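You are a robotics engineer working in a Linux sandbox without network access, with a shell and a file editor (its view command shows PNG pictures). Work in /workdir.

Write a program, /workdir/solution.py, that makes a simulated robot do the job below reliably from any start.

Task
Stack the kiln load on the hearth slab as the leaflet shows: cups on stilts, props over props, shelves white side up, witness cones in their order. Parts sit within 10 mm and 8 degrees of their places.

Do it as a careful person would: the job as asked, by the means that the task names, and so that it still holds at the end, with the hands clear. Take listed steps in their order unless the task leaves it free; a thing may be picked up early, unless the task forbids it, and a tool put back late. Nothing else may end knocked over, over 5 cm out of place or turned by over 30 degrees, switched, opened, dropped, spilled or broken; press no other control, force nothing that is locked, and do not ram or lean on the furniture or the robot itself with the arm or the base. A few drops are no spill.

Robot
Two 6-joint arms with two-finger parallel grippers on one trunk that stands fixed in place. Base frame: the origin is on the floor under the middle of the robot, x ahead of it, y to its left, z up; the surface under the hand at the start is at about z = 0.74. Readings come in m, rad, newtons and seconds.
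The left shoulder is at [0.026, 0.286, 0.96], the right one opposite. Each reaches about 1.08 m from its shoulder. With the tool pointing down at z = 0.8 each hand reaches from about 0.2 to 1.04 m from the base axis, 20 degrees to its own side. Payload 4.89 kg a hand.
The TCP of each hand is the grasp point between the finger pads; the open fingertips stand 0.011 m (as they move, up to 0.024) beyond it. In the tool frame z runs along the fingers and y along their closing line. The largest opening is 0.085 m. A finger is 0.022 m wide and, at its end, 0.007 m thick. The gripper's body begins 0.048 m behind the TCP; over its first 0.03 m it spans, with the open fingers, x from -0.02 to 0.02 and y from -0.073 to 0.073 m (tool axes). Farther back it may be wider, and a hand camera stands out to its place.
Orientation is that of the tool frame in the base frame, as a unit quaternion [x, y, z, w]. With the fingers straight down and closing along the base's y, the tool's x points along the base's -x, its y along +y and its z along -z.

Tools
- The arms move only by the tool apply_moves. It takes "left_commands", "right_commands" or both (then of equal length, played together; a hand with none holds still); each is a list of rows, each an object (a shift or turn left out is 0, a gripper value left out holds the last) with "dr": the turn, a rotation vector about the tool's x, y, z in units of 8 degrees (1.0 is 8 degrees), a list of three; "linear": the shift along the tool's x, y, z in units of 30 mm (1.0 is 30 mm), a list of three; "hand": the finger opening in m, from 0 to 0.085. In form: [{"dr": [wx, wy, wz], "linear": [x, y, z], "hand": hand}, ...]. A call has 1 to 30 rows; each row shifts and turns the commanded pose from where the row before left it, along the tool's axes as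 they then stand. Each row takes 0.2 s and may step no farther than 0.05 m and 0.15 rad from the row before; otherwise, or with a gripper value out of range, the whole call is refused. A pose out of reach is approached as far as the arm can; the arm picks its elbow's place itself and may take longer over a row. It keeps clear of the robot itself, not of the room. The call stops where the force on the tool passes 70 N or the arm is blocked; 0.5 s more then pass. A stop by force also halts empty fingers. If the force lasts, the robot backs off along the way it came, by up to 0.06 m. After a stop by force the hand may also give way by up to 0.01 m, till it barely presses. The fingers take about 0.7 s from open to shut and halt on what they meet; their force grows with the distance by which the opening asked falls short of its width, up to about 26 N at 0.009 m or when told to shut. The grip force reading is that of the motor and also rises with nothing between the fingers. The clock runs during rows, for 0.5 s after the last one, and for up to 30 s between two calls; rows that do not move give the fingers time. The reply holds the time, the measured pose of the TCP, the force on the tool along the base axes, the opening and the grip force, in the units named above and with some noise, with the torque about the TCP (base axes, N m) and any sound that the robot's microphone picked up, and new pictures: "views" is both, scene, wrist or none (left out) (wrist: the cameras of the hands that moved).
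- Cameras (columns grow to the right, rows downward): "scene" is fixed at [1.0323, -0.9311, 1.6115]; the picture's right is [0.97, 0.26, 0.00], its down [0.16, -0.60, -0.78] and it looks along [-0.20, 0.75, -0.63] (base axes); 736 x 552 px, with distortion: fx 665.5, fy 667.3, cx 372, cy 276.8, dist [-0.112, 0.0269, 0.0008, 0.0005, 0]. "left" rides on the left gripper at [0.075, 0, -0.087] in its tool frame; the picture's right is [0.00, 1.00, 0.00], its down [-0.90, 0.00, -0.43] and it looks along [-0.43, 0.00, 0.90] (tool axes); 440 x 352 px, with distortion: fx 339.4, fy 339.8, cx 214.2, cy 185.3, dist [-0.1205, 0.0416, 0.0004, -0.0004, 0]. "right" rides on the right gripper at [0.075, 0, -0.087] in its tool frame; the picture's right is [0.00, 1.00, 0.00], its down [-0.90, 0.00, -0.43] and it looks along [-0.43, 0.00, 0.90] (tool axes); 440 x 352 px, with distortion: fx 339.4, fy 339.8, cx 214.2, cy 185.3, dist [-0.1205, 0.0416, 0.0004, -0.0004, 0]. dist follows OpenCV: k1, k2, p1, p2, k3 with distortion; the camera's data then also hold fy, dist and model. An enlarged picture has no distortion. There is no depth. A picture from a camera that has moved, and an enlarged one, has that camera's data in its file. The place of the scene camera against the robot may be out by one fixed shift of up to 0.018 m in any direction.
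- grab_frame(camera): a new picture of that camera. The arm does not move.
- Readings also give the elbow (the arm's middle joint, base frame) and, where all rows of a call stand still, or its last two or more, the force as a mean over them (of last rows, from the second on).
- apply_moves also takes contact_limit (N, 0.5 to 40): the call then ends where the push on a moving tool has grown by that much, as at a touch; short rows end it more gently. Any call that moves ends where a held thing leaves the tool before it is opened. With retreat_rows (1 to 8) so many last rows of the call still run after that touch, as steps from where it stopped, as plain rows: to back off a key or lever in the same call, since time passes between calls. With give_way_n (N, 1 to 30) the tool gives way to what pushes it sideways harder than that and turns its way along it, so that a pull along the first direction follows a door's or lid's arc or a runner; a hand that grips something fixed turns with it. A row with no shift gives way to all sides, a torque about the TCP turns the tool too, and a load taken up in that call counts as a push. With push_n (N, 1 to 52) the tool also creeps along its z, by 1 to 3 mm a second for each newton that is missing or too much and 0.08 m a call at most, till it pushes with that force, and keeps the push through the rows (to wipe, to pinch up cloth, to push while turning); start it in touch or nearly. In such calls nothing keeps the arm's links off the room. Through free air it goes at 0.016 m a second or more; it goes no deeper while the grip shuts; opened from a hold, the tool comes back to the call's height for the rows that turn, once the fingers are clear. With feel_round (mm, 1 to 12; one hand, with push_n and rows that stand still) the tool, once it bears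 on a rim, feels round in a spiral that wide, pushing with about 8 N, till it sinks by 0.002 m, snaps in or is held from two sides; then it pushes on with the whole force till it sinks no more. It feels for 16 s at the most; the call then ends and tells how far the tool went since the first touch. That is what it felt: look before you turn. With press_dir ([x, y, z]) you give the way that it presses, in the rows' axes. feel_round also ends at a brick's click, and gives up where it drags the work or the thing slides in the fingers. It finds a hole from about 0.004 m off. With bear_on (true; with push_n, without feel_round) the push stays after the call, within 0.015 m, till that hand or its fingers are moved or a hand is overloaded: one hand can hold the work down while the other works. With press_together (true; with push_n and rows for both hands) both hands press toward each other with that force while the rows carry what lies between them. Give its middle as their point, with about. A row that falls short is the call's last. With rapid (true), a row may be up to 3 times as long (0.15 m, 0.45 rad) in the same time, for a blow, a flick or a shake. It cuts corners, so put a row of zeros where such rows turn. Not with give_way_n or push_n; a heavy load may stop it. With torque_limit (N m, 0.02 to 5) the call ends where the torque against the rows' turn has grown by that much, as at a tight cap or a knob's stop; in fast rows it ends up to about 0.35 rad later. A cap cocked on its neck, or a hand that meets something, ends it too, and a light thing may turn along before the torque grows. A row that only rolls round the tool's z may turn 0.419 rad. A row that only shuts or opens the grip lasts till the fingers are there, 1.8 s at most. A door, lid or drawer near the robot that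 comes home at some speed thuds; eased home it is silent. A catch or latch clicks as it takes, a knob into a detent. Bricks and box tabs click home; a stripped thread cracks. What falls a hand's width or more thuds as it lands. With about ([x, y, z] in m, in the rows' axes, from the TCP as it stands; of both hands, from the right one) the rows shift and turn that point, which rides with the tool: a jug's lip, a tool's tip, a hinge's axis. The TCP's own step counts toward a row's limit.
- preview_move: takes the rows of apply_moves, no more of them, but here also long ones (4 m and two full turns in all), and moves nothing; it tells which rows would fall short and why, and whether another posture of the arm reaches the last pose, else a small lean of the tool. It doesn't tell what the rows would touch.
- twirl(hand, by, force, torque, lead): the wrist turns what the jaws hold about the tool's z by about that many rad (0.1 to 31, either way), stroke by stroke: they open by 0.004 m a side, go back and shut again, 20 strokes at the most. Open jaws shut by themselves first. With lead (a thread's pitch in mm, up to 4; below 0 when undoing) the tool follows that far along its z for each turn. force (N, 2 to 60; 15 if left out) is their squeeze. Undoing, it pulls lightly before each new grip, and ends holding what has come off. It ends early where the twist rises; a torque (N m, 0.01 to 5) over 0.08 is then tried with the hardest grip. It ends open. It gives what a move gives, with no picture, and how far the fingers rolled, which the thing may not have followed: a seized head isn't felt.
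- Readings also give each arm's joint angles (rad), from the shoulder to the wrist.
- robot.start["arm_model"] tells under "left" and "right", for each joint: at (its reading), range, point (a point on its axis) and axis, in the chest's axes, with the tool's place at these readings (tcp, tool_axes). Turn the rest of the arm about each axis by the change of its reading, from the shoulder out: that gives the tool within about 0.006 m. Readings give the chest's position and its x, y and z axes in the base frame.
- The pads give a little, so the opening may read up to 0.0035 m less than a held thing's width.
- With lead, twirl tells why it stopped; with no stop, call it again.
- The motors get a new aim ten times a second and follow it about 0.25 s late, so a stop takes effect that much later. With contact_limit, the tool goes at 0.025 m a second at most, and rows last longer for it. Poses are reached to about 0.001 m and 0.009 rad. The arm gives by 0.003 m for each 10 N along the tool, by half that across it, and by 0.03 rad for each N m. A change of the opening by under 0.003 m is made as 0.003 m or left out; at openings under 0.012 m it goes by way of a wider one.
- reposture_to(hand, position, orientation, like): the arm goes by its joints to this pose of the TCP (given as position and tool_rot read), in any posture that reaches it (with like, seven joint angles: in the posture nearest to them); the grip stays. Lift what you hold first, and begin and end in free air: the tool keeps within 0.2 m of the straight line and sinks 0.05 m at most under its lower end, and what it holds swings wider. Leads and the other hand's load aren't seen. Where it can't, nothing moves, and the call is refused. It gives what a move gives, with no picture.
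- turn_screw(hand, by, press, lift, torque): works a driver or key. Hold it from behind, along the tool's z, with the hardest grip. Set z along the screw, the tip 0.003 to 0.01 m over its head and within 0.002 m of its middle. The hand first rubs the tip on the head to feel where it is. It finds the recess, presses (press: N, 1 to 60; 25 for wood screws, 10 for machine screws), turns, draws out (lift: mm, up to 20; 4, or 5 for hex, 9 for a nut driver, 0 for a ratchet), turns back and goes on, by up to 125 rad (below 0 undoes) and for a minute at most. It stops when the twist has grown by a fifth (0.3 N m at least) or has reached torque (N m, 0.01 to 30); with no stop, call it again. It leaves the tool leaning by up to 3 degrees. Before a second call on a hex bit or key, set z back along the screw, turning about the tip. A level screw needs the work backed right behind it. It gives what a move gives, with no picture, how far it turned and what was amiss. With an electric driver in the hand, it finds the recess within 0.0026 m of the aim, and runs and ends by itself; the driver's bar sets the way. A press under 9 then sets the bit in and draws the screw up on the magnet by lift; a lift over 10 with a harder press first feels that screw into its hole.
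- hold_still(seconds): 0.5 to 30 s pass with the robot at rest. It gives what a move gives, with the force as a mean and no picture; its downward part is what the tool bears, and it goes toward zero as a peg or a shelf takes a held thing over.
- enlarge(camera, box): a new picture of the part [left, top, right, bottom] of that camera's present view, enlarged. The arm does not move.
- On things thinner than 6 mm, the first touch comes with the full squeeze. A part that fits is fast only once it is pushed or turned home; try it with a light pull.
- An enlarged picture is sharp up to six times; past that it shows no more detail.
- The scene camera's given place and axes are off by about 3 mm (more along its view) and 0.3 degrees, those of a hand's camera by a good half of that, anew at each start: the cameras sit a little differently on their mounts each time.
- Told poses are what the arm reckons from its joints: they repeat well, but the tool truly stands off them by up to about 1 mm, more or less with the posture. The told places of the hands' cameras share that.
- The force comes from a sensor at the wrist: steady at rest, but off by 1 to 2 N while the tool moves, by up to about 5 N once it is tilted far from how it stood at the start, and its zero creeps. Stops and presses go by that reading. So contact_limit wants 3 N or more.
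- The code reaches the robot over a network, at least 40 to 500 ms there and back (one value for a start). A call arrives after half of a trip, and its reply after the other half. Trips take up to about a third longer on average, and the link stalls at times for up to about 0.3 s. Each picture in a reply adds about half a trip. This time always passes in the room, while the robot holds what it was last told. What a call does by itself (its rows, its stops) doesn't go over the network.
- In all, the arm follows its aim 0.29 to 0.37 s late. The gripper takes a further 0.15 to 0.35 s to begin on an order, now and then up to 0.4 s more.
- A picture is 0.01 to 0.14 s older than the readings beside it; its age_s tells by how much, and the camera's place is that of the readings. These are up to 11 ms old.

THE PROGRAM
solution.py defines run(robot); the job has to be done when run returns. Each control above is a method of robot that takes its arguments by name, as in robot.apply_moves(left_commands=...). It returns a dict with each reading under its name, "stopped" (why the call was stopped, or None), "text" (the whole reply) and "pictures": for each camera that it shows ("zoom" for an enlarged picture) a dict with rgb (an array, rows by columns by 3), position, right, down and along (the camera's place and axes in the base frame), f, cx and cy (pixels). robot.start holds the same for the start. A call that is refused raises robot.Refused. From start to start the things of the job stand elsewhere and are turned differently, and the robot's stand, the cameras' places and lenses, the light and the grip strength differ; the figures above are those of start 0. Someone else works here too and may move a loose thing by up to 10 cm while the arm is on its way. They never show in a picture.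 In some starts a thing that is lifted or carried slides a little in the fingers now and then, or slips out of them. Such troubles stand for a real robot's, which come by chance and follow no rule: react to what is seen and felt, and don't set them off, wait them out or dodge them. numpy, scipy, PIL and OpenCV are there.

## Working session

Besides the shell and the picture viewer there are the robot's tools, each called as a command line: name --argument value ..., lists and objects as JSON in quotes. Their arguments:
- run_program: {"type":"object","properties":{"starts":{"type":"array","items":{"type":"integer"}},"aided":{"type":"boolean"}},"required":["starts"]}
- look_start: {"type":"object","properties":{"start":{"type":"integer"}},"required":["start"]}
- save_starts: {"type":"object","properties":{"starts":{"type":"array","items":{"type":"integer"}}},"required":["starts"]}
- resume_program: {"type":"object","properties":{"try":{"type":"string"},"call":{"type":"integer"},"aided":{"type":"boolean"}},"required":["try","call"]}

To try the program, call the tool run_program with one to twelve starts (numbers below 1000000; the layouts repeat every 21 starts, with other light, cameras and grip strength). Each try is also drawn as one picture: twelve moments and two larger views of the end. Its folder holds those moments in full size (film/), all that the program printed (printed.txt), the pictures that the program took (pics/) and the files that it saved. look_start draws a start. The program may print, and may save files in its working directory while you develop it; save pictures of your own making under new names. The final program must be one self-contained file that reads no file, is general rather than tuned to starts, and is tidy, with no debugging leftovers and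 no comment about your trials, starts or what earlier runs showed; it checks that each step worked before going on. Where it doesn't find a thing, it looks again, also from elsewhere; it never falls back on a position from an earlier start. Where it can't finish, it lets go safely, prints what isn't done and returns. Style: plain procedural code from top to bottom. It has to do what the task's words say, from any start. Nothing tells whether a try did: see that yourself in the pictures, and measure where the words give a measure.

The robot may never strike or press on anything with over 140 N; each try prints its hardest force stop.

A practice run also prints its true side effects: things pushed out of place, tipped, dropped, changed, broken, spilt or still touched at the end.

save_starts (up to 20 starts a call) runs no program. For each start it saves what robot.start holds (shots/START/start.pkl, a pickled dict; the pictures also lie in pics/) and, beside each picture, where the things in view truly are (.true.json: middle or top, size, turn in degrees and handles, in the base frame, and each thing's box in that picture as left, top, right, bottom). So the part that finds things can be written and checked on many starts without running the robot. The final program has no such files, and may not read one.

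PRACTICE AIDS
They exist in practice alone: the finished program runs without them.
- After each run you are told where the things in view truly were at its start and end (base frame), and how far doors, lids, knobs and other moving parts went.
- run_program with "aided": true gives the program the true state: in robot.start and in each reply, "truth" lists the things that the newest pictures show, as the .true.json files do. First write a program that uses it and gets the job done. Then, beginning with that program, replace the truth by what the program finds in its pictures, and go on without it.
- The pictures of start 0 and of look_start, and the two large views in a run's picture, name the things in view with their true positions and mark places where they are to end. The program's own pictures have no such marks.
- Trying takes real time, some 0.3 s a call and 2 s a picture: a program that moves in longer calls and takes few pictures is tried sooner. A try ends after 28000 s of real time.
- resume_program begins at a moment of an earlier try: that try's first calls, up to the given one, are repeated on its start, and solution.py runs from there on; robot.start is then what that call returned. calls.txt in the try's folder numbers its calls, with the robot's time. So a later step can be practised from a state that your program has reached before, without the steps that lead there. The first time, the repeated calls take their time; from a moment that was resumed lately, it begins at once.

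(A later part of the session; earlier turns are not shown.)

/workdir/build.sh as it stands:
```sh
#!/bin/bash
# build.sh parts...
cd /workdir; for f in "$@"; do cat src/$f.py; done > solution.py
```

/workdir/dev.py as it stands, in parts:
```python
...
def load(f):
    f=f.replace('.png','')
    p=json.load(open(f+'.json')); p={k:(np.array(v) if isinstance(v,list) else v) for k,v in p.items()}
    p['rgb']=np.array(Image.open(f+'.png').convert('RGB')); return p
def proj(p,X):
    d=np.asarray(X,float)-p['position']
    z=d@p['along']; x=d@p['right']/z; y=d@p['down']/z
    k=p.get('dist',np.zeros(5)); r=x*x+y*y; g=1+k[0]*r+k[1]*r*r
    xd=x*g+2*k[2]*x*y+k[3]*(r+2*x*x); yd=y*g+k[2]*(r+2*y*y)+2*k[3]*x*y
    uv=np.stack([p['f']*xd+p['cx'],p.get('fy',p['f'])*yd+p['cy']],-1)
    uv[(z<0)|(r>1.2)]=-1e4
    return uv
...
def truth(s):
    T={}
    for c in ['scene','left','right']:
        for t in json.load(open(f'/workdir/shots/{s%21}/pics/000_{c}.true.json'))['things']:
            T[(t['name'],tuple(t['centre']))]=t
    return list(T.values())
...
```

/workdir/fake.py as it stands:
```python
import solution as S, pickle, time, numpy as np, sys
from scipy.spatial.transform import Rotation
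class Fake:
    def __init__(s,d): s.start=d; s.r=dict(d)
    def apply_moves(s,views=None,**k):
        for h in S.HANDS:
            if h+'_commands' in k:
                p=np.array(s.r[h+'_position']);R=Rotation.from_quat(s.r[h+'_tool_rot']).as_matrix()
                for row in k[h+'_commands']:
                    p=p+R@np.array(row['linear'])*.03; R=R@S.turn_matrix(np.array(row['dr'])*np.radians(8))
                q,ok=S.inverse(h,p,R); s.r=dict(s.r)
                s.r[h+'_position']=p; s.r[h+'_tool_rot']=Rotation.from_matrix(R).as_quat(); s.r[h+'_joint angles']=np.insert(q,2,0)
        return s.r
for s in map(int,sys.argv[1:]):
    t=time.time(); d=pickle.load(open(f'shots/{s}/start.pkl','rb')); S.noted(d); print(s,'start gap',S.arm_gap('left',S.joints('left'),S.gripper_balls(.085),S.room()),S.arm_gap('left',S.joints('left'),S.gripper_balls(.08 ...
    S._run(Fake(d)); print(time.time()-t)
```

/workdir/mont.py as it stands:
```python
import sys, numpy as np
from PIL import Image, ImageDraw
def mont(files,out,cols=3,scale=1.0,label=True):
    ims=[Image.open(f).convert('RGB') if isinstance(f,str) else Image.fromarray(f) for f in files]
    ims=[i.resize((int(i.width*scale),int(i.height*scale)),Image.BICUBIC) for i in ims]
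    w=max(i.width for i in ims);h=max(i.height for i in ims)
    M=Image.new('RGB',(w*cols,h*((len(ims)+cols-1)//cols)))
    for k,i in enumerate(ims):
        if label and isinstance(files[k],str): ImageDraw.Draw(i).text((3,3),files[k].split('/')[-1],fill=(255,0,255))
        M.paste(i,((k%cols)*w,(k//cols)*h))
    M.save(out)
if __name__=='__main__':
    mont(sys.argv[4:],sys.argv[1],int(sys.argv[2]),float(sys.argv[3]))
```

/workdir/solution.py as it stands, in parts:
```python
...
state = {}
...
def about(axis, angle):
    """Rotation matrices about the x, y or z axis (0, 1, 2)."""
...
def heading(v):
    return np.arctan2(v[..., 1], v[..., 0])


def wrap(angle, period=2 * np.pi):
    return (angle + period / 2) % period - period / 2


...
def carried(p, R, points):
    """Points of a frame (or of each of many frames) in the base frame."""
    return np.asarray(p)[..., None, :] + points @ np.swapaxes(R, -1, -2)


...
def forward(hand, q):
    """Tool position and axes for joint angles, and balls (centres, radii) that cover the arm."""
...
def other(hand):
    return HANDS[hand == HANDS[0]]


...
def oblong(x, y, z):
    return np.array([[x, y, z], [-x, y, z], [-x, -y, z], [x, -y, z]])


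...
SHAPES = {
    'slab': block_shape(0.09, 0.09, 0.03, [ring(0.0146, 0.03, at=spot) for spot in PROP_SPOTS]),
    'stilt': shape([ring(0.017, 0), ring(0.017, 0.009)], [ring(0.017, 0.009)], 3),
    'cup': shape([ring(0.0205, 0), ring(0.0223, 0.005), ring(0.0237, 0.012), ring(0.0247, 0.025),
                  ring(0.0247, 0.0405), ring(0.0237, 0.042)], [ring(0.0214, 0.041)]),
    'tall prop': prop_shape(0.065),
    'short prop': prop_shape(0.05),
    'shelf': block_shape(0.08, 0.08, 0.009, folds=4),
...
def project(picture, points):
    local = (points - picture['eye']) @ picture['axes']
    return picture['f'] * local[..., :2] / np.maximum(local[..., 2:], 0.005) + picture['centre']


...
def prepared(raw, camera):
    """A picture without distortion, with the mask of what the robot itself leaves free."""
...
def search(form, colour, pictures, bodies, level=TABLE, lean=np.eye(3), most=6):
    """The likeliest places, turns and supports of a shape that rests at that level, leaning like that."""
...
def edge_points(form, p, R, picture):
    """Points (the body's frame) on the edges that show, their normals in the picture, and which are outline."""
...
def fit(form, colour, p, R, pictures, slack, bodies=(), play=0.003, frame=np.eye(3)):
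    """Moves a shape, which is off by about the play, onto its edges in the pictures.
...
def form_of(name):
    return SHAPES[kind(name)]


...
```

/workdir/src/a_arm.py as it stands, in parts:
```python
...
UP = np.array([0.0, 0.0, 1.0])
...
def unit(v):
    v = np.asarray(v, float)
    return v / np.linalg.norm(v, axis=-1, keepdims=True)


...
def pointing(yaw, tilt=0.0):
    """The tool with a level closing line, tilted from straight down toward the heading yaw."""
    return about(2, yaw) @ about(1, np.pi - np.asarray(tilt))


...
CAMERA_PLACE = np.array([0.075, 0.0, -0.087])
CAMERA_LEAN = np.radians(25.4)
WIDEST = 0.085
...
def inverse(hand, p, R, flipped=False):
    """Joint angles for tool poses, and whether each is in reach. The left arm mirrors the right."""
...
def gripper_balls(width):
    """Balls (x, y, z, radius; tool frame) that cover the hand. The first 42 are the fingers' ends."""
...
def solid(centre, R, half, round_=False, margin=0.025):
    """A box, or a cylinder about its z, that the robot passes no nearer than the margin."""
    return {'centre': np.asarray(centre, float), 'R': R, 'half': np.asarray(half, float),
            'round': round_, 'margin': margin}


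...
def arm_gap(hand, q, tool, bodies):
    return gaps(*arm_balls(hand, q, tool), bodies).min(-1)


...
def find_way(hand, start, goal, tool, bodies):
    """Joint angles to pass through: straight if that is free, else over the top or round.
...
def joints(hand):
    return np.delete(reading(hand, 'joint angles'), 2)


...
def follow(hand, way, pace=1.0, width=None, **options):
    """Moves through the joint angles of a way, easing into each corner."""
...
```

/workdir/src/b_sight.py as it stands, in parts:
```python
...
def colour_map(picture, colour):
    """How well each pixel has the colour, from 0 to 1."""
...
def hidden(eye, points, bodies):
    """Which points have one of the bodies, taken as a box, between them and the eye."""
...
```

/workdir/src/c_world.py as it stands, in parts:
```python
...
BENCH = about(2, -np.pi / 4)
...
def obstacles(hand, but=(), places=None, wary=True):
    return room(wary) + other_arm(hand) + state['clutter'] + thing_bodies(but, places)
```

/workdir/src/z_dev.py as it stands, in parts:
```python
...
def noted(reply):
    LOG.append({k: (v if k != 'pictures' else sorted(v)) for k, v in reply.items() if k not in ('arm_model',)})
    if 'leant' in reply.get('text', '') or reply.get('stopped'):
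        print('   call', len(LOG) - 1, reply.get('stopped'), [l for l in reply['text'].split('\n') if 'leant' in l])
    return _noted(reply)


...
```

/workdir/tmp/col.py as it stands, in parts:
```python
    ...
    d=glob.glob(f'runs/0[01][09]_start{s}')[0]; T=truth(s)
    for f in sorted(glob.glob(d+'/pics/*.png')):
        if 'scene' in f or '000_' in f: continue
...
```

```bash
cd /workdir && sed -i 's/^TUCKED = .*/TUCKED = np.array([0.3, -0.9, 2.0, 1.1, 1.57, 0.3])/' src/z_t.py && ./build.sh a_arm b_sight c_world z_t z_dev && python3 fake.py 0 1 2 3 4 5 6 7 8 9 10 11 12 13 14 15 16 17 18 19 20 27 210000 | grep -E "^ \[|^\[\[|start" | awk '/start/{printf "\n%s ", $1} /^ \[|^\[\[/{printf "%s", $0}' | cut -c1-220
```

```text
0 [[ 0.25  -0.134  1.957  1.82   1.569  0.25 ] [ 0.3   -0.9    2.     1.1    1.57   0.3  ]]
1 [[ 0.185  0.07   1.85   1.918  1.571  0.185] [ 0.3   -0.9    2.     1.1    1.57   0.3  ]]
2 [[ 0.213 -0.168  2.023  1.855  1.571  0.213] [ 0.3   -0.9    2.     1.1    1.57   0.3  ]]
3 [[ 0.26  -0.141  1.868  1.726  1.571  0.26 ] [ 0.3   -0.9    2.     1.1    1.57   0.3  ]]
4 [[ 0.258 -0.108  1.997  1.888  1.571  0.257] [ 0.3   -0.9    2.     1.1    1.57   0.3  ]]
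5 [[ 0.122   0.393   1.407   1.799   1.571   0.122 ] [ 0.6485 -0.7217  1.9735  1.2521  1.57    0.6485] [ 0.3    -0.9     2.      1.1     1.57    0.3   ]]
6 [[ 0.216 -0.192  1.892  1.7    1.573  0.216] [ 0.3   -0.9    2.     1.1    1.57   0.3  ]]
7 [[ 0.162   0.19    1.712   1.902   1.571   0.164 ] [ 0.2659  0.2499  1.6372  1.887   1.571   0.2679] [ 0.3    -0.9     2.      1.1     1.57    0.3   ]]
8 [[ 0.129   0.297   1.55    1.847   1.571   0.127 ] [ 0.6485 -0.7217  1.9735  1.2521  1.57    0.6485] [ 0.3    -0.9     2.      1.1     1.57    0.3   ]]
9 [[ 0.215   0.271   1.52    1.792   1.571   0.211 ] [ 0.6485 -0.7217  1.9735  1.2521  1.57    0.6485] [ 0.3    -0.9     2.      1.1     1.57    0.3   ]]
10 [[ 0.164 -0.248  1.948  1.702  1.571  0.166] [ 0.3   -0.9    2.     1.1    1.57   0.3  ]]
11 [[ 0.161  0.01   1.778  1.791  1.571  0.161] [ 0.3   -0.9    2.     1.1    1.57   0.3  ]]
12 [[ 0.208 -0.176  2.018  1.841  1.571  0.208] [ 0.3   -0.9    2.     1.1    1.57   0.3  ]]
13 [[ 0.19  -0.182  2.068  1.885  1.571  0.19 ] [ 0.3   -0.9    2.     1.1    1.57   0.3  ]]
14 [[ 0.244 -0.141  1.958  1.813  1.569  0.244] [ 0.3   -0.9    2.     1.1    1.57   0.3  ]]
15 [[ 0.089   0.267   1.504   1.775   1.571   0.089 ] [ 0.1869  0.3167  1.4385  1.7592  1.5714  0.1869] [ 0.3    -0.9     2.      1.1     1.57    0.3   ]]
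16 [[ 0.223   0.12    1.831   1.953   1.573   0.223 ] [ 0.6485 -0.7217  1.9735  1.2521  1.57    0.6485] [ 0.3    -0.9     2.      1.1     1.57    0.3   ]]
17 [[ 0.241 -0.166  1.861  1.695  1.571  0.241] [ 0.3   -0.9    2.     1.1    1.57   0.3  ]]
18 [[ 0.202 -0.162  2.068  1.904  1.571  0.202] [ 0.3   -0.9    2.     1.1    1.57   0.3  ]]
19 [[ 0.236 -0.166  1.902  1.737  1.571  0.236] [ 0.3   -0.9    2.     1.1    1.57   0.3  ]]
20 [[ 0.216 -0.157  2.028  1.871  1.571  0.218] [ 0.3   -0.9    2.     1.1    1.57   0.3  ]]
27 [[ 0.119   0.356   1.428   1.784   1.571   0.119 ] [ 0.6485 -0.7217  1.9735  1.2521  1.57    0.6485] [ 0.3    -0.9     2.      1.1     1.57    0.3   ]]
210000 [[ 0.096 -0.318  2.028  1.712  1.571  0.096] [ 0.3   -0.9    2.     1.1    1.57   0.3  ]]
```

```bash
cd /workdir && cat > vdev.py <<'E'
import sys; sys.path.insert(0,'/workdir')
from dev import *
import solution as S
from scipy.spatial.transform import Rotation
MOUNT=np.array([[0,1,0],[-.9028,0,-.43],[-.43,0,.9028]]).T
def reset(): S.state.update(places={},clutter=[],grey={})
reset()
def pic(f,cam=None,opening=.085):
    r=load(f); c=cam or ('left' if 'left' in f else 'right')
    R=Rotation.from_matrix(np.array([r['right'],r['down'],r['along']]).T@MOUNT.T)
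    o=S.other(c); q=np.array([0.3, -0.9, 2.0, 1.1, 1.57, 0.3]); po,Ro=S.forward(o,q)[:2]
    S.state['reply']={c+'_position':r['position']-R.as_matrix()@S.CAMERA_PLACE,c+'_tool_rot':R.as_quat(),c+'_opening':opening,
       o+'_position':po,o+'_tool_rot':Rotation.from_matrix(Ro).as_quat(),o+'_opening':.085,o+'_joint angles':np.insert(q,2,0)}
    return S.prepared(r,c)
def logged(d,n,cam):
    """picture of call n in a recorded try"""
    L=pickle.load(open(d+'/log.pkl','rb')); S.state['reply']=L[n]
    f=glob.glob(f'{d}/pics/{n:03d}_*.png'); f=[x for x in f if cam in x or 'zoom' in x][0]
    return S.prepared(load(f),cam)
def draw(P,form,p,R,k=2,im=None,col=(0,255,255)):
    if im is None: im=cv2.resize(P['rgb'].astype(np.uint8),None,fx=k,fy=k,interpolation=cv2.INTER_CUBIC)
    pts,n,o=S.edge_points(form,p,R,P)
    for u,v in (S.project(P,S.carried(p,R,pts))+.5)*k-.5:
        if abs(u)<1e4 and abs(v)<1e4: cv2.circle(im,(int(round(u)),int(round(v))),1 if k>1.5 else 0,col,-1)
    return im
def overlay(P,k=1,places=None):
    im=None
    for n,(p,R) in (places or S.state['places']).items(): im=draw(P,S.form_of(n),p,R,k,im)
    for b in S.state['clutter']:
        uv=(S.project(P,S.carried(b['centre'],b['R'],S.oblong(*b['half'][:2],-b['half'][2])))+.5)*k
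        if np.abs(uv).max()<3000: cv2.polylines(im,[uv.astype(np.int32)],True,(255,0,255),1)
    return im
def yaw(R): return np.degrees(np.arctan2(R[1,0],R[0,0]))
def old_survey(s):
    d=glob.glob(f'/workdir/runs/0[01][09]_start{s}')[0]
    return [pic(f) for f in sorted(glob.glob(d+'/pics/*.png')) if 'scene' not in f and '000_' not in f]
TN={'slab':'hearth slab','tall prop':'tall kiln prop','short prop':'short kiln prop','stilt':'kiln stilt','cup':'chalky espresso cup','shelf':'kiln shelf','holder':'cone holder','cone':'witness cone'}
def terr(s,kind,p,R):
    c=p+R[:,2]*S.SHAPES[kind]['height']/2
    T=[t for t in truth(s) if t['name']==TN.get(kind)]
    if not T: return None
    t=min(T,key=lambda t:np.linalg.norm(c-t['centre'])); f=S.SHAPES[kind]['folds']
    y=yaw(R) if kind!='shelf' else np.degrees(S.heading(R[:,2]))
    return np.linalg.norm((c-t['centre'])[:2])*1000, (S.wrap(y-t['yaw'],360/(f if kind!='shelf' else 1)) if f else 0)
E
cat > tmp/t1.py <<'E'
from vdev import *
import time
FLAT=np.array([.01,.01,.0005,0,0,.3])
for s in [0,4,11,16,18]:
    reset(); P=old_survey(s); t=time.time()
    print('==',s,[len(P)])
    for p,R,sc in S.search(S.SHAPES['slab'],'cream',P,[],most=2):
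        o=[]
        for k in range(4):
            p1,R1,q,v=S.fit(S.SHAPES['slab'],'cream',p,R@S.about(2,k*np.pi/2),P,FLAT,play=.008); o.append((round(q,2),np.round(terr(s,'slab',p1,R1),1)))
        print('slab',round(sc,2),o)
    for p,R,sc in S.search(S.SHAPES['leaflet'],'white',P,[],lean=S.LEAFLET_LEAN,most=3):
        p1,R1,q,v=S.fit(S.SHAPES['leaflet'],'white',p,R,P,np.array([.03,.03,.005,.02,.02,.2]),play=.02)
        print('leaflet',round(sc,2),p,round(yaw(R)),p1,round(yaw(R1),1),np.degrees(np.arcsin(R1[2,1])).round(1),round(q,2),round(v,2))
    for p,R,sc in S.search(S.SHAPES['shelf edge'],'tan',P,[],level=.905,most=4):
        print('edge',round(sc,2),p,round(yaw(R)))
    print([(t['centre'],t['yaw']) for t in truth(s) if 'shelf' in t['name']],time.time()-t)
E
python3 - < tmp/t1.py
```

```text
== 0 [5]
slab 0.8 [(np.float64(0.77), array([  1.1, -90. ])), (np.float64(0.83), array([1.1, 0. ])), (np.float64(0.78), array([ 1.1, 90. ])), (np.float64(0.74), array([   1.1, -180. ]))]
slab 0.59 [(np.float64(0.25), array([17.1, -6.5])), (np.float64(0.26), array([16.8, 83.5])), (np.float64(0.25), array([ 17.1, 173.5])), (np.float64(0.24), array([ 17.2, -96.4]))]
leaflet 0.66 [0.9022 0.0977 0.8724] 125 [0.8982 0.0911 0.8741] 121.8 62.2 0.24 0.69
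leaflet 0.53 [0.9112 0.0426 0.8724] 112 [0.9068 0.0574 0.8754] 115.6 61.1 0.26 0.76
leaflet 0.48 [0.8131 0.3177 0.8724] 82 [0.8265 0.3393 0.8695] 81.0 62.1 0.2 0.65
edge 0.6 [ 0.9463 -0.2007  0.905 ] -5
edge 0.55 [ 0.9157 -0.2191  0.905 ] 10
edge 0.55 [ 0.6544 -0.077   0.905 ] -136
edge 0.52 [0.895  0.3713 0.905 ] -57
[([0.994, -0.11, 0.826], 135.0), ([1.028, -0.144, 0.826], 135.0)] 1.7975435256958008
== 4 [5]
slab 0.83 [(np.float64(0.56), array([  5.3, -91.1])), (np.float64(0.61), array([ 4.9, -1.2])), (np.float64(0.56), array([ 5.5, 89. ])), (np.float64(0.54), array([  5.7, 179.1]))]
slab 0.62 [(np.float64(0.26), array([ 43.9, 179.8])), (np.float64(0.26), array([ 43.8, -90.2])), (np.float64(0.26), array([43.7, -0.1])), (np.float64(0.26), array([43.8, 89.8]))]
leaflet 0.55 [0.8112 0.2861 0.8724] 80 [0.7961 0.3086 0.8733] 85.3 61.9 0.14 0.73
leaflet 0.55 [0.9193 0.1217 0.8724] 141 [0.9206 0.1145 0.875 ] 143.1 62.1 0.18 0.73
leaflet 0.48 [0.9223 0.0769 0.8724] 128 [0.9126 0.0658 0.8733] 125.4 62.3 0.24 0.77
edge 0.61 [ 0.9911 -0.197   0.905 ] 62
edge 0.59 [ 0.9643 -0.2121  0.905 ] 46
edge 0.59 [ 0.9121 -0.0472  0.905 ] 108
edge 0.56 [ 0.9223 -0.199   0.905 ] -51
[([1.03, -0.139, 0.826], 0.0), ([1.044, -0.186, 0.826], 0.0)] 1.5618736743927002
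== 11 [5]
slab 0.78 [(np.float64(0.26), array([   1.8, -107.7])), (np.float64(0.26), array([  1.6, -18.3])), (np.float64(0.25), array([ 1.8, 72. ])), (np.float64(0.25), array([  2. , 162.5]))]
slab 0.61 [(np.float64(0.18), array([ 34.9, 138.4])), (np.float64(0.18), array([  35. , -131.3])), (np.float64(0.18), array([ 34.4, -41. ])), (np.float64(0.18), array([35.4, 47.6]))]
leaflet 0.58 [0.9192 0.1506 0.8724] 147 [0.9174 0.1411 0.8754] 147.1 62.3 0.27 0.74
leaflet 0.58 [0.7965 0.2975 0.8724] 85 [0.7819 0.2994 0.8748] 93.3 61.6 0.19 0.66
leaflet 0.48 [0.9198 0.2031 0.8724] 164 [0.9172 0.2036 0.8725] 168.4 62.6 0.24 0.48
edge 0.59 [ 0.904 -0.208  0.905] -40
edge 0.56 [0.5312 0.2837 0.905 ] 26
edge 0.54 [ 0.9375 -0.2378  0.905 ] -45
edge 0.53 [ 0.8738 -0.2482  0.905 ] 129
[([0.99, -0.146, 0.826], 135.0), ([1.027, -0.176, 0.826], 135.0)] 1.4793322086334229
== 16 [5]
slab 0.85 [(np.float64(0.56), array([ 1.8, 90.6])), (np.float64(0.54), array([   1.8, -179.4])), (np.float64(0.55), array([  1.8, -89.4])), (np.float64(0.62), array([1.7, 0.6]))]
slab 0.62 [(np.float64(0.26), array([41.6, 88.1])), (np.float64(0.27), array([ 40.9, 178.1])), (np.float64(0.27), array([ 40.8, -92. ])), (np.float64(0.27), array([41.4, -1.7]))]
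leaflet 0.62 [0.7532 0.2978 0.8724] 93 [0.7613 0.3007 0.8702] 91.6 62.3 0.17 0.79
leaflet 0.49 [0.7986 0.2761 0.8724] 79 [0.8099 0.2752 0.8687] 77.5 62.4 0.15 0.77
leaflet 0.43 [1.0476 0.0928 0.8724] 27 [1.0286 0.0857 0.873 ] 25.6 62.2 0.24 0.55
edge 0.64 [ 0.6257 -0.1101  0.905 ] -135
edge 0.63 [ 0.9875 -0.2074  0.905 ] -3
edge 0.58 [0.8892 0.3814 0.905 ] -56
edge 0.55 [ 0.9116 -0.0462  0.905 ] -68
[([1.032, -0.14, 0.826], 0.0), ([1.056, -0.182, 0.826], 0.0)] 1.4917116165161133
== 18 [5]
slab 0.83 [(np.float64(0.68), array([  4.7, -89.1])), (np.float64(0.72), array([4.7, 0.9])), (np.float64(0.66), array([ 4.7, 90.9])), (np.float64(0.65), array([   4.7, -179.2]))]
slab 0.58 [(np.float64(0.16), array([ 31.1, 107.8])), (np.float64(0.19), array([  27.8, -159.9])), (np.float64(0.18), array([ 27.7, -71.1])), (np.float64(0.17), array([30.3, 18.2]))]
leaflet 0.47 [0.9569 0.2572 0.8724] 178 [0.9531 0.2555 0.8723] 179.3 62.3 0.13 0.52
leaflet 0.45 [0.9872 0.2703 0.8724] -179 [1.0041 0.2721 0.8726] -175.8 62.0 0.15 0.49
leaflet 0.43 [1.0059 0.1029 0.8724] 37 [0.9879 0.0948 0.8734] 41.7 61.3 0.28 0.47
edge 0.67 [ 0.7941 -0.1931  0.905 ] -124
edge 0.6 [ 0.9422 -0.2355  0.905 ] 169
edge 0.52 [0.4917 0.2485 0.905 ] 62
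edge 0.52 [ 1.0481 -0.1736  0.905 ] -31
[([1.051, -0.164, 0.826], 135.0), ([1.093, -0.189, 0.826], 135.0)] 1.3701913356781006
```

```bash
cd /workdir && cat > tmp/t2.py <<'E'
from vdev import *
ims=[]
for s in [0,11]:
    reset(); P=old_survey(s)
    for p in (P[1],P[3],P[4]):
        ims.append(p['rgb'].astype(np.uint8))
    for p in (P[1],P[3],P[4]):
        m=np.stack([S.colour_map(p,'tan'),S.colour_map(p,'cream'),S.colour_map(p,'white')],-1)*255
        m[p['free']==0]=60
        ims.append(m.astype(np.uint8))
mont(ims,'tmp/m.png',3,.85)
E
python3 - < tmp/t2.py
```

```text
(no output)
```

View /workdir/tmp/m.png

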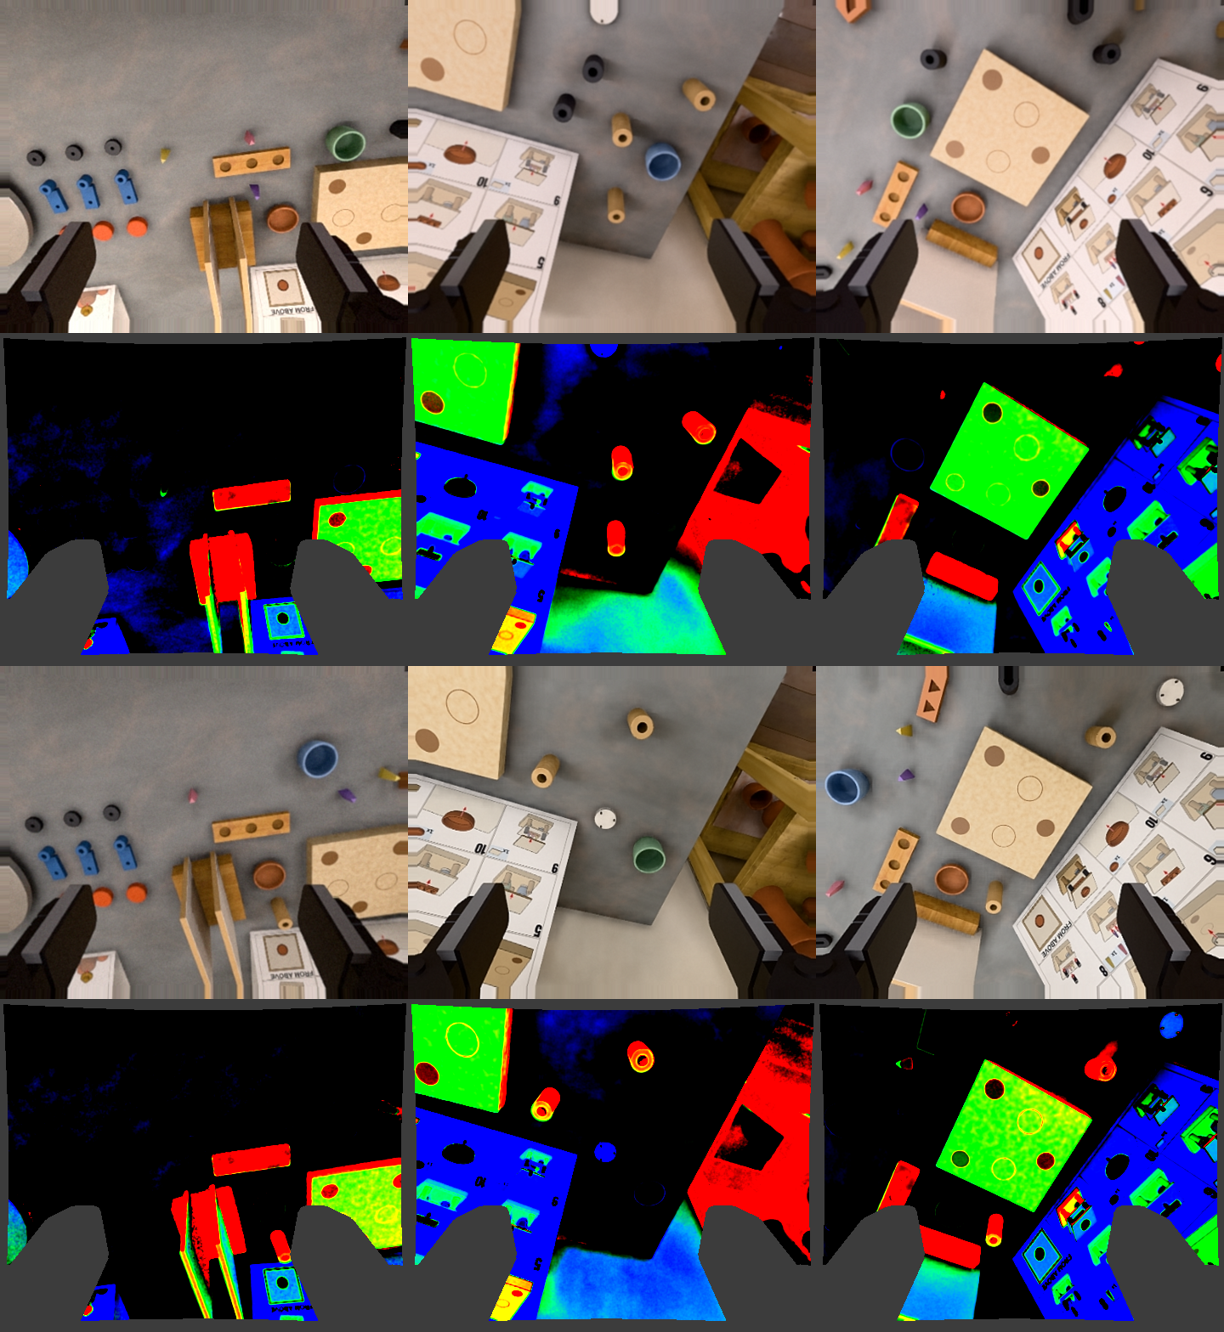

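run_program --starts '[36]'

```text
start 36: the program ran to its end; ended at 19 s after 8 calls; force stops 0; side effects: none; picture: runs/023_start36/film.png
truly, at the start (base frame, m): hearth slab middle [0.807, 0.013, 0.755], turned -45.0 degrees; tall kiln prop middle [0.633, -0.116, 0.772], turned 50.0 degrees; short kiln prop middle [0.739, -0.163, 0.765], turned 155.0 degrees; tall kiln prop middle [0.552, 0.258, 0.772], turned 50.0 degrees; short kiln prop middle [0.646, 0.138, 0.765], turned 107.0 degrees; tall kiln prop middle [0.583, 0.124, 0.772], turned 9.0 degrees; short kiln prop middle [0.618, 0.294, 0.765], turned 143.0 degrees; kiln stilt middle [0.76, 0.159, 0.746], turned -167.0 degrees; chalky espresso cup middle [0.508, 0.085, 0.761], turned -14.0 degrees; kiln stilt middle [0.573, 0.047, 0.746], turned 57.0 degrees; chalky espresso cup middle [0.703, 0.421, 0.761], turned 154.0 degrees; kiln shelf middle [1.022, -0.121, 0.826], turned 135.0 degrees; kiln shelf middle [1.053, -0.158, 0.826], turned 135.0 degrees; cone holder middle [0.603, -0.042, 0.746], turned 103.0 degrees; witness cone middle [0.939, -0.186, 0.76], turned 128.0 degrees; witness cone middle [0.87, -0.332, 0.76], turned 178.0 degrees
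truly, at the end (base frame, m): hearth slab middle [0.807, 0.013, 0.755], turned -45.0 degrees; tall kiln prop middle [0.633, -0.116, 0.772], turned 50.0 degrees; short kiln prop middle [0.739, -0.163, 0.765], turned 155.0 degrees; tall kiln prop middle [0.552, 0.258, 0.772], turned 50.0 degrees; short kiln prop middle [0.646, 0.138, 0.765], turned 107.0 degrees; tall kiln prop middle [0.583, 0.124, 0.772], turned 9.0 degrees; short kiln prop middle [0.618, 0.294, 0.765], turned 143.0 degrees; kiln stilt middle [0.76, 0.159, 0.746], turned -167.0 degrees; chalky espresso cup middle [0.508, 0.085, 0.761], turned -14.0 degrees; kiln stilt middle [0.573, 0.047, 0.746], turned 57.0 degrees; chalky espresso cup middle [0.703, 0.421, 0.761], turned 154.0 degrees; kiln shelf middle [1.022, -0.121, 0.826], turned 135.0 degrees; kiln shelf middle [1.053, -0.158, 0.826], turned 135.0 degrees; cone holder middle [0.603, -0.042, 0.746], turned 103.0 degrees; witness cone middle [0.939, -0.186, 0.76], turned 128.0 degrees; witness cone middle [0.87, -0.332, 0.76], turned 178.0 degrees
[[ 0.234 -0.147  1.986  1.84   1.571  0.234]
 [ 0.3   -0.9    2.     1.1    1.57   0.3  ]]
[-0.0429  0.6358  0.8343  1.3849  1.5519  0.2181] [ 0.7867 -0.3125  1.0918]
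[0.0947 0.78   0.792  1.8327 1.5953 0.0915] [ 0.8939 -0.2121  1.0537]
[0.3397 0.7512 0.7183 1.5565 1.5776 0.0776] [ 0.7708 -0.0284  1.0779]
[0.3953 0.7014 0.9277 1.8888 1.6053 0.129 ] [0.7723 0.0134 1.0537]
[0.708  0.753  0.7148 1.5536 1.5868 0.1837] [0.5838 0.1997 1.0779]
[0.6276 0.5661 0.9132 1.2188 1.5439 0.1005] [0.5058 0.0769 1.095 ]
[0.2589 0.284  1.3549 1.5545 1.5485 0.2579] [ 0.5941 -0.1344  1.0918]
cpu 0.6
```

```bash
cd /workdir && python3 mont.py tmp/m.png 4 0.8 $(ls runs/*_start36/pics/*.png | grep -v scene)
```

```text
(no output)
```

View /workdir/tmp/m.png

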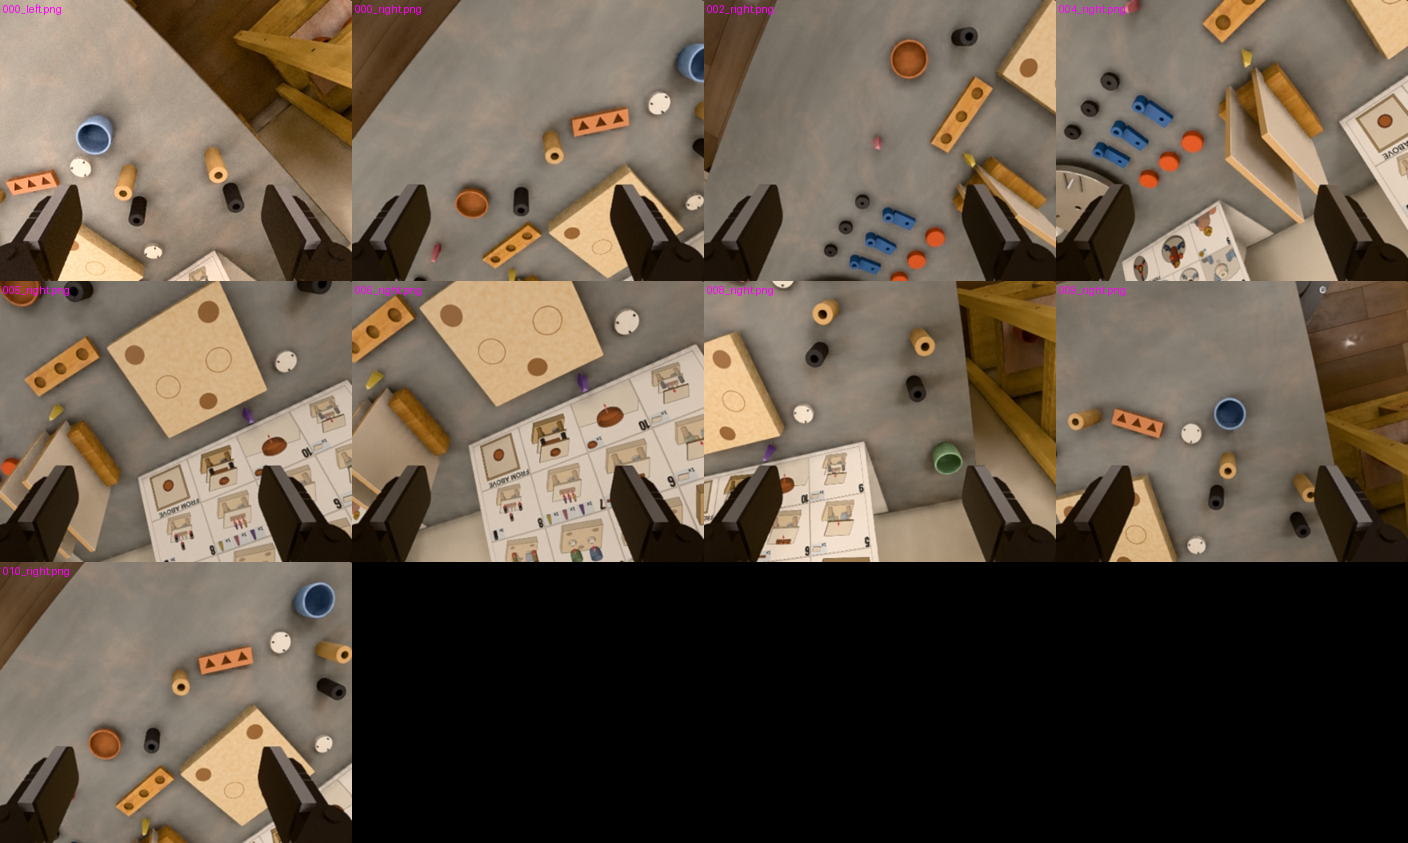

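```bash
cd /workdir && cat > src/z_t.py <<'E'


TUCKED = np.array([0.3, -0.9, 2.0, 1.1, 1.57, 0.3])
SURVEY = [((0.85, 0.2, 1.2), (0.85, 0.45, 0.74)), ((0.94, 0.4, 1.22), (0.87, 0.68, 0.83)),
          ((0.7, 0.42, 1.24), (0.78, 0.68, 0.83)), ((0.55, 0.33, 1.26), (0.55, 0.8, 0.88)),
          ((0.55, 0.52, 1.18), (0.55, 0.68, 0.74)), ((0.33, 0.5, 1.17), (0.29, 0.72, 0.74)),
          ((0.35, 0.25, 1.2), (0.3, 0.48, 0.74)), ((0.55, 0.17, 1.2), (0.55, 0.43, 0.74))]


def aim(eye, target):
    d = unit(target - eye)
    R = pointing(heading(d), np.arccos(-d[2]) - CAMERA_LEAN)
    return eye - R @ CAMERA_PLACE, R


def run(robot):
    state.update(robot=robot, places={}, clutter=[], grey={})
    noted(robot.start)
    blanket = [solid(BENCH @ [0.62, 0.82, 0.88], BENCH, [0.3, 0.12, 0.16]), solid(BENCH @ [0.85, 0.62, 0.82], BENCH, [0.15, 0.2, 0.1]),
               solid(BENCH @ [0.6, 0.53, 0.76], BENCH, [0.48, 0.41, 0.06])]
    way = find_way('left', joints('left'), TUCKED, gripper_balls(WIDEST), obstacles('left') + blanket)
    follow('left', way)
    for eye, target in SURVEY:
        q, ok = inverse('right', *aim(BENCH @ eye, BENCH @ target))
        assert ok and q[2] > .4, (eye, q)
        way = find_way('right', joints('right'), q, gripper_balls(WIDEST), obstacles('right') + blanket)
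        follow('right', way, views='wrist')
E
./build.sh a_arm b_sight c_world z_t z_dev && python3 fake.py 0 5 9
```

```text
0 start gap 0.012390012382854913 0.014190381777698068 [ 0.25  -0.134  1.957  1.82   1.569  0.25 ]Traceback (most recent call last):
  File "/workdir/fake.py", line 16, in <module>
    S._run(Fake(d)); print(time.time()-t)
    ~~~~~~^^^^^^^^^
  File "/workdir/solution.py", line 743, in run
    assert ok and q[2] > .4, (eye, q)
           ^^^^^^^^^^^^^^^^
AssertionError: ((0.94, 0.4, 1.22), array([-0.0643,  1.0916,  0.    ,  1.1813,  1.3988, -1.0869]))
```

```bash
cd /workdir && python3 - <<'E'
import solution as S, numpy as np
for eye,t in [((0.85, 0.2, 1.2), (0.85, 0.45, 0.74)), ((0.9, 0.36, 1.17), (0.87, 0.68, 0.83)),
          ((0.7, 0.42, 1.2), (0.78, 0.68, 0.83)), ((0.55, 0.33, 1.26), (0.55, 0.8, 0.88)),
          ((0.55, 0.52, 1.17), (0.55, 0.68, 0.74)), ((0.33, 0.5, 1.17), (0.29, 0.72, 0.74)),
          ((0.35, 0.25, 1.2), (0.3, 0.48, 0.74)), ((0.55, 0.17, 1.2), (0.55, 0.43, 0.74))]:
    p,R=S.aim(S.BENCH@eye,S.BENCH@t); print(p,S.inverse('right',p,R))
E
```

```text
[ 0.7988 -0.4033  1.1172] (array([-0.1746,  0.5629,  0.9151,  1.5093,  1.5261, -0.9593]), np.True_)
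[ 0.9536 -0.3062  1.1104] (array([-0.0924,  1.1146,  0.    ,  1.2958,  1.313 , -0.9477]), np.False_)
[ 0.8716 -0.1558  1.1288] (array([ 0.1384,  0.8647,  0.4143,  1.4584,  1.506 , -0.3426]), np.True_)
[ 0.6967 -0.0811  1.214 ] (array([ 0.2227,  0.295 ,  1.2045,  1.8852,  1.3378, -0.517 ]), np.True_)
[0.8041 0.0263 1.0768] (array([ 0.3945,  1.1313,  0.    ,  1.0507,  1.6039, -0.3895]), np.False_)
[0.6314 0.1844 1.0858] (array([ 0.6484,  0.9011,  0.4108,  1.3463,  1.5595, -0.3167]), np.True_)
[ 0.4662 -0.0055  1.1153] (array([ 0.5571,  0.1567,  1.4787,  1.6622,  1.5581, -0.4422]), np.True_)
[ 0.5664 -0.2114  1.1186] (array([ 0.1236,  0.0564,  1.591 ,  1.7035,  1.5271, -0.6606]), np.True_)
```

```bash
cd /workdir && cat > src/z_t.py <<'E'


TUCKED = np.array([0.3, -0.9, 2.0, 1.1, 1.57, 0.3])
# What the first pictures look at (bench frame), from how far, how steeply, and toward which heading.
SURVEY = [((0.85, 0.42, 0.74), 0.48, 65, 30), ((0.89, 0.66, 0.83), 0.42, 50, 45), ((0.8, 0.66, 0.83), 0.42, 60, 15),
          ((0.55, 0.78, 0.87), 0.58, 42, 45), ((0.56, 0.66, 0.74), 0.42, 70, 45), ((0.29, 0.69, 0.74), 0.45, 65, 60),
          ((0.3, 0.45, 0.74), 0.48, 70, 45), ((0.55, 0.4, 0.74), 0.48, 70, 45)]


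def viewpoint(hand, target, away, slope, bearing, bodies, blockers=()):
    """Joint angles from which the hand's camera has the target in the clear part of its picture, or None."""
    yaw, tilt = (a.ravel() for a in np.meshgrid(np.radians(np.arange(0, 360, 15)), np.radians(np.arange(-50, 41, 5))))
    R = pointing(yaw, tilt)
    sight = R @ about(1, 0.08 - CAMERA_LEAN) @ UP
    q, ok = inverse(hand, target - away * sight - R @ CAMERA_PLACE, R)
    ok &= (q[:, 2] > 0.35) & ~hidden(target, target - away * sight, blockers)
    wanted = about(2, np.radians(bearing)) @ about(1, np.radians(90 + slope)) @ UP
    cost = 3 * np.linalg.norm(sight - wanted, axis=1) + 0.5 * np.abs(wrap(yaw - np.radians(bearing)))
    for k in np.argsort(cost):
        if ok[k] and arm_gap(hand, q[k], gripper_balls(WIDEST), bodies) > 0.03:
            return q[k]
    return None


def run(robot):
    state.update(robot=robot, places={}, clutter=[], grey={})
    noted(robot.start)
    blanket = [solid(BENCH @ [0.62, 0.82, 0.88], BENCH, [0.3, 0.12, 0.16]), solid(BENCH @ [0.85, 0.62, 0.82], BENCH, [0.15, 0.2, 0.1]),
               solid(BENCH @ [0.6, 0.53, 0.76], BENCH, [0.48, 0.41, 0.06])]
    way = find_way('left', joints('left'), TUCKED, gripper_balls(WIDEST), obstacles('left') + blanket)
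    follow('left', way)
    for target, *view in SURVEY:
        q = viewpoint('right', BENCH @ target, *view, obstacles('right') + blanket)
        if not hasattr(robot, 'twirl') and not hasattr(robot, '__getattr__'):
            p, R = forward('right', q)[:2]
            print(q, (p + R @ CAMERA_PLACE) @ BENCH, np.degrees(heading(R[:, 1])) - 90)
        way = find_way('right', joints('right'), q, gripper_balls(WIDEST), obstacles('right') + blanket)
        follow('right', way, views='wrist')
E
./build.sh a_arm b_sight c_world z_t z_dev && python3 fake.py 0
```

```text
0 start gap 0.012390012382854913 0.014190381777698068 [ 0.25  -0.134  1.957  1.82   1.569  0.25 ]
[-0.1304  0.5081  1.0759  1.6534  1.5177 -0.6522] [0.7959 0.2181 1.1721] 29.999999999999986
[-0.107   0.8853  0.5891  1.759   1.2355 -0.844 ] [0.89   0.3588 1.1227] 45.0
[ 0.1679  0.8448  0.5418  1.6473  1.5465 -0.0907] [0.6771 0.4471 1.1706] 15.000000000000014
[ 0.2527  0.3891  1.0387  1.8097  1.3545 -0.4907] [0.55   0.3641 1.2742] 45.0
[ 0.3505  0.8587  0.6267  1.5646  1.5341 -0.4335] [0.56   0.4771 1.1181] 45.0
[ 0.638   0.8361  0.5988  1.515   1.5361 -0.4078] [0.3407 0.5007 1.1451] 60.0
[ 0.6286  0.2481  1.3949  1.6431  1.5708 -0.1568] [0.3    0.2794 1.1887] 45.0
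[ 0.1988  0.2167  1.4343  1.651   1.5708 -0.5866] [0.55   0.2294 1.1887] 45.0
0.06585431098937988
```

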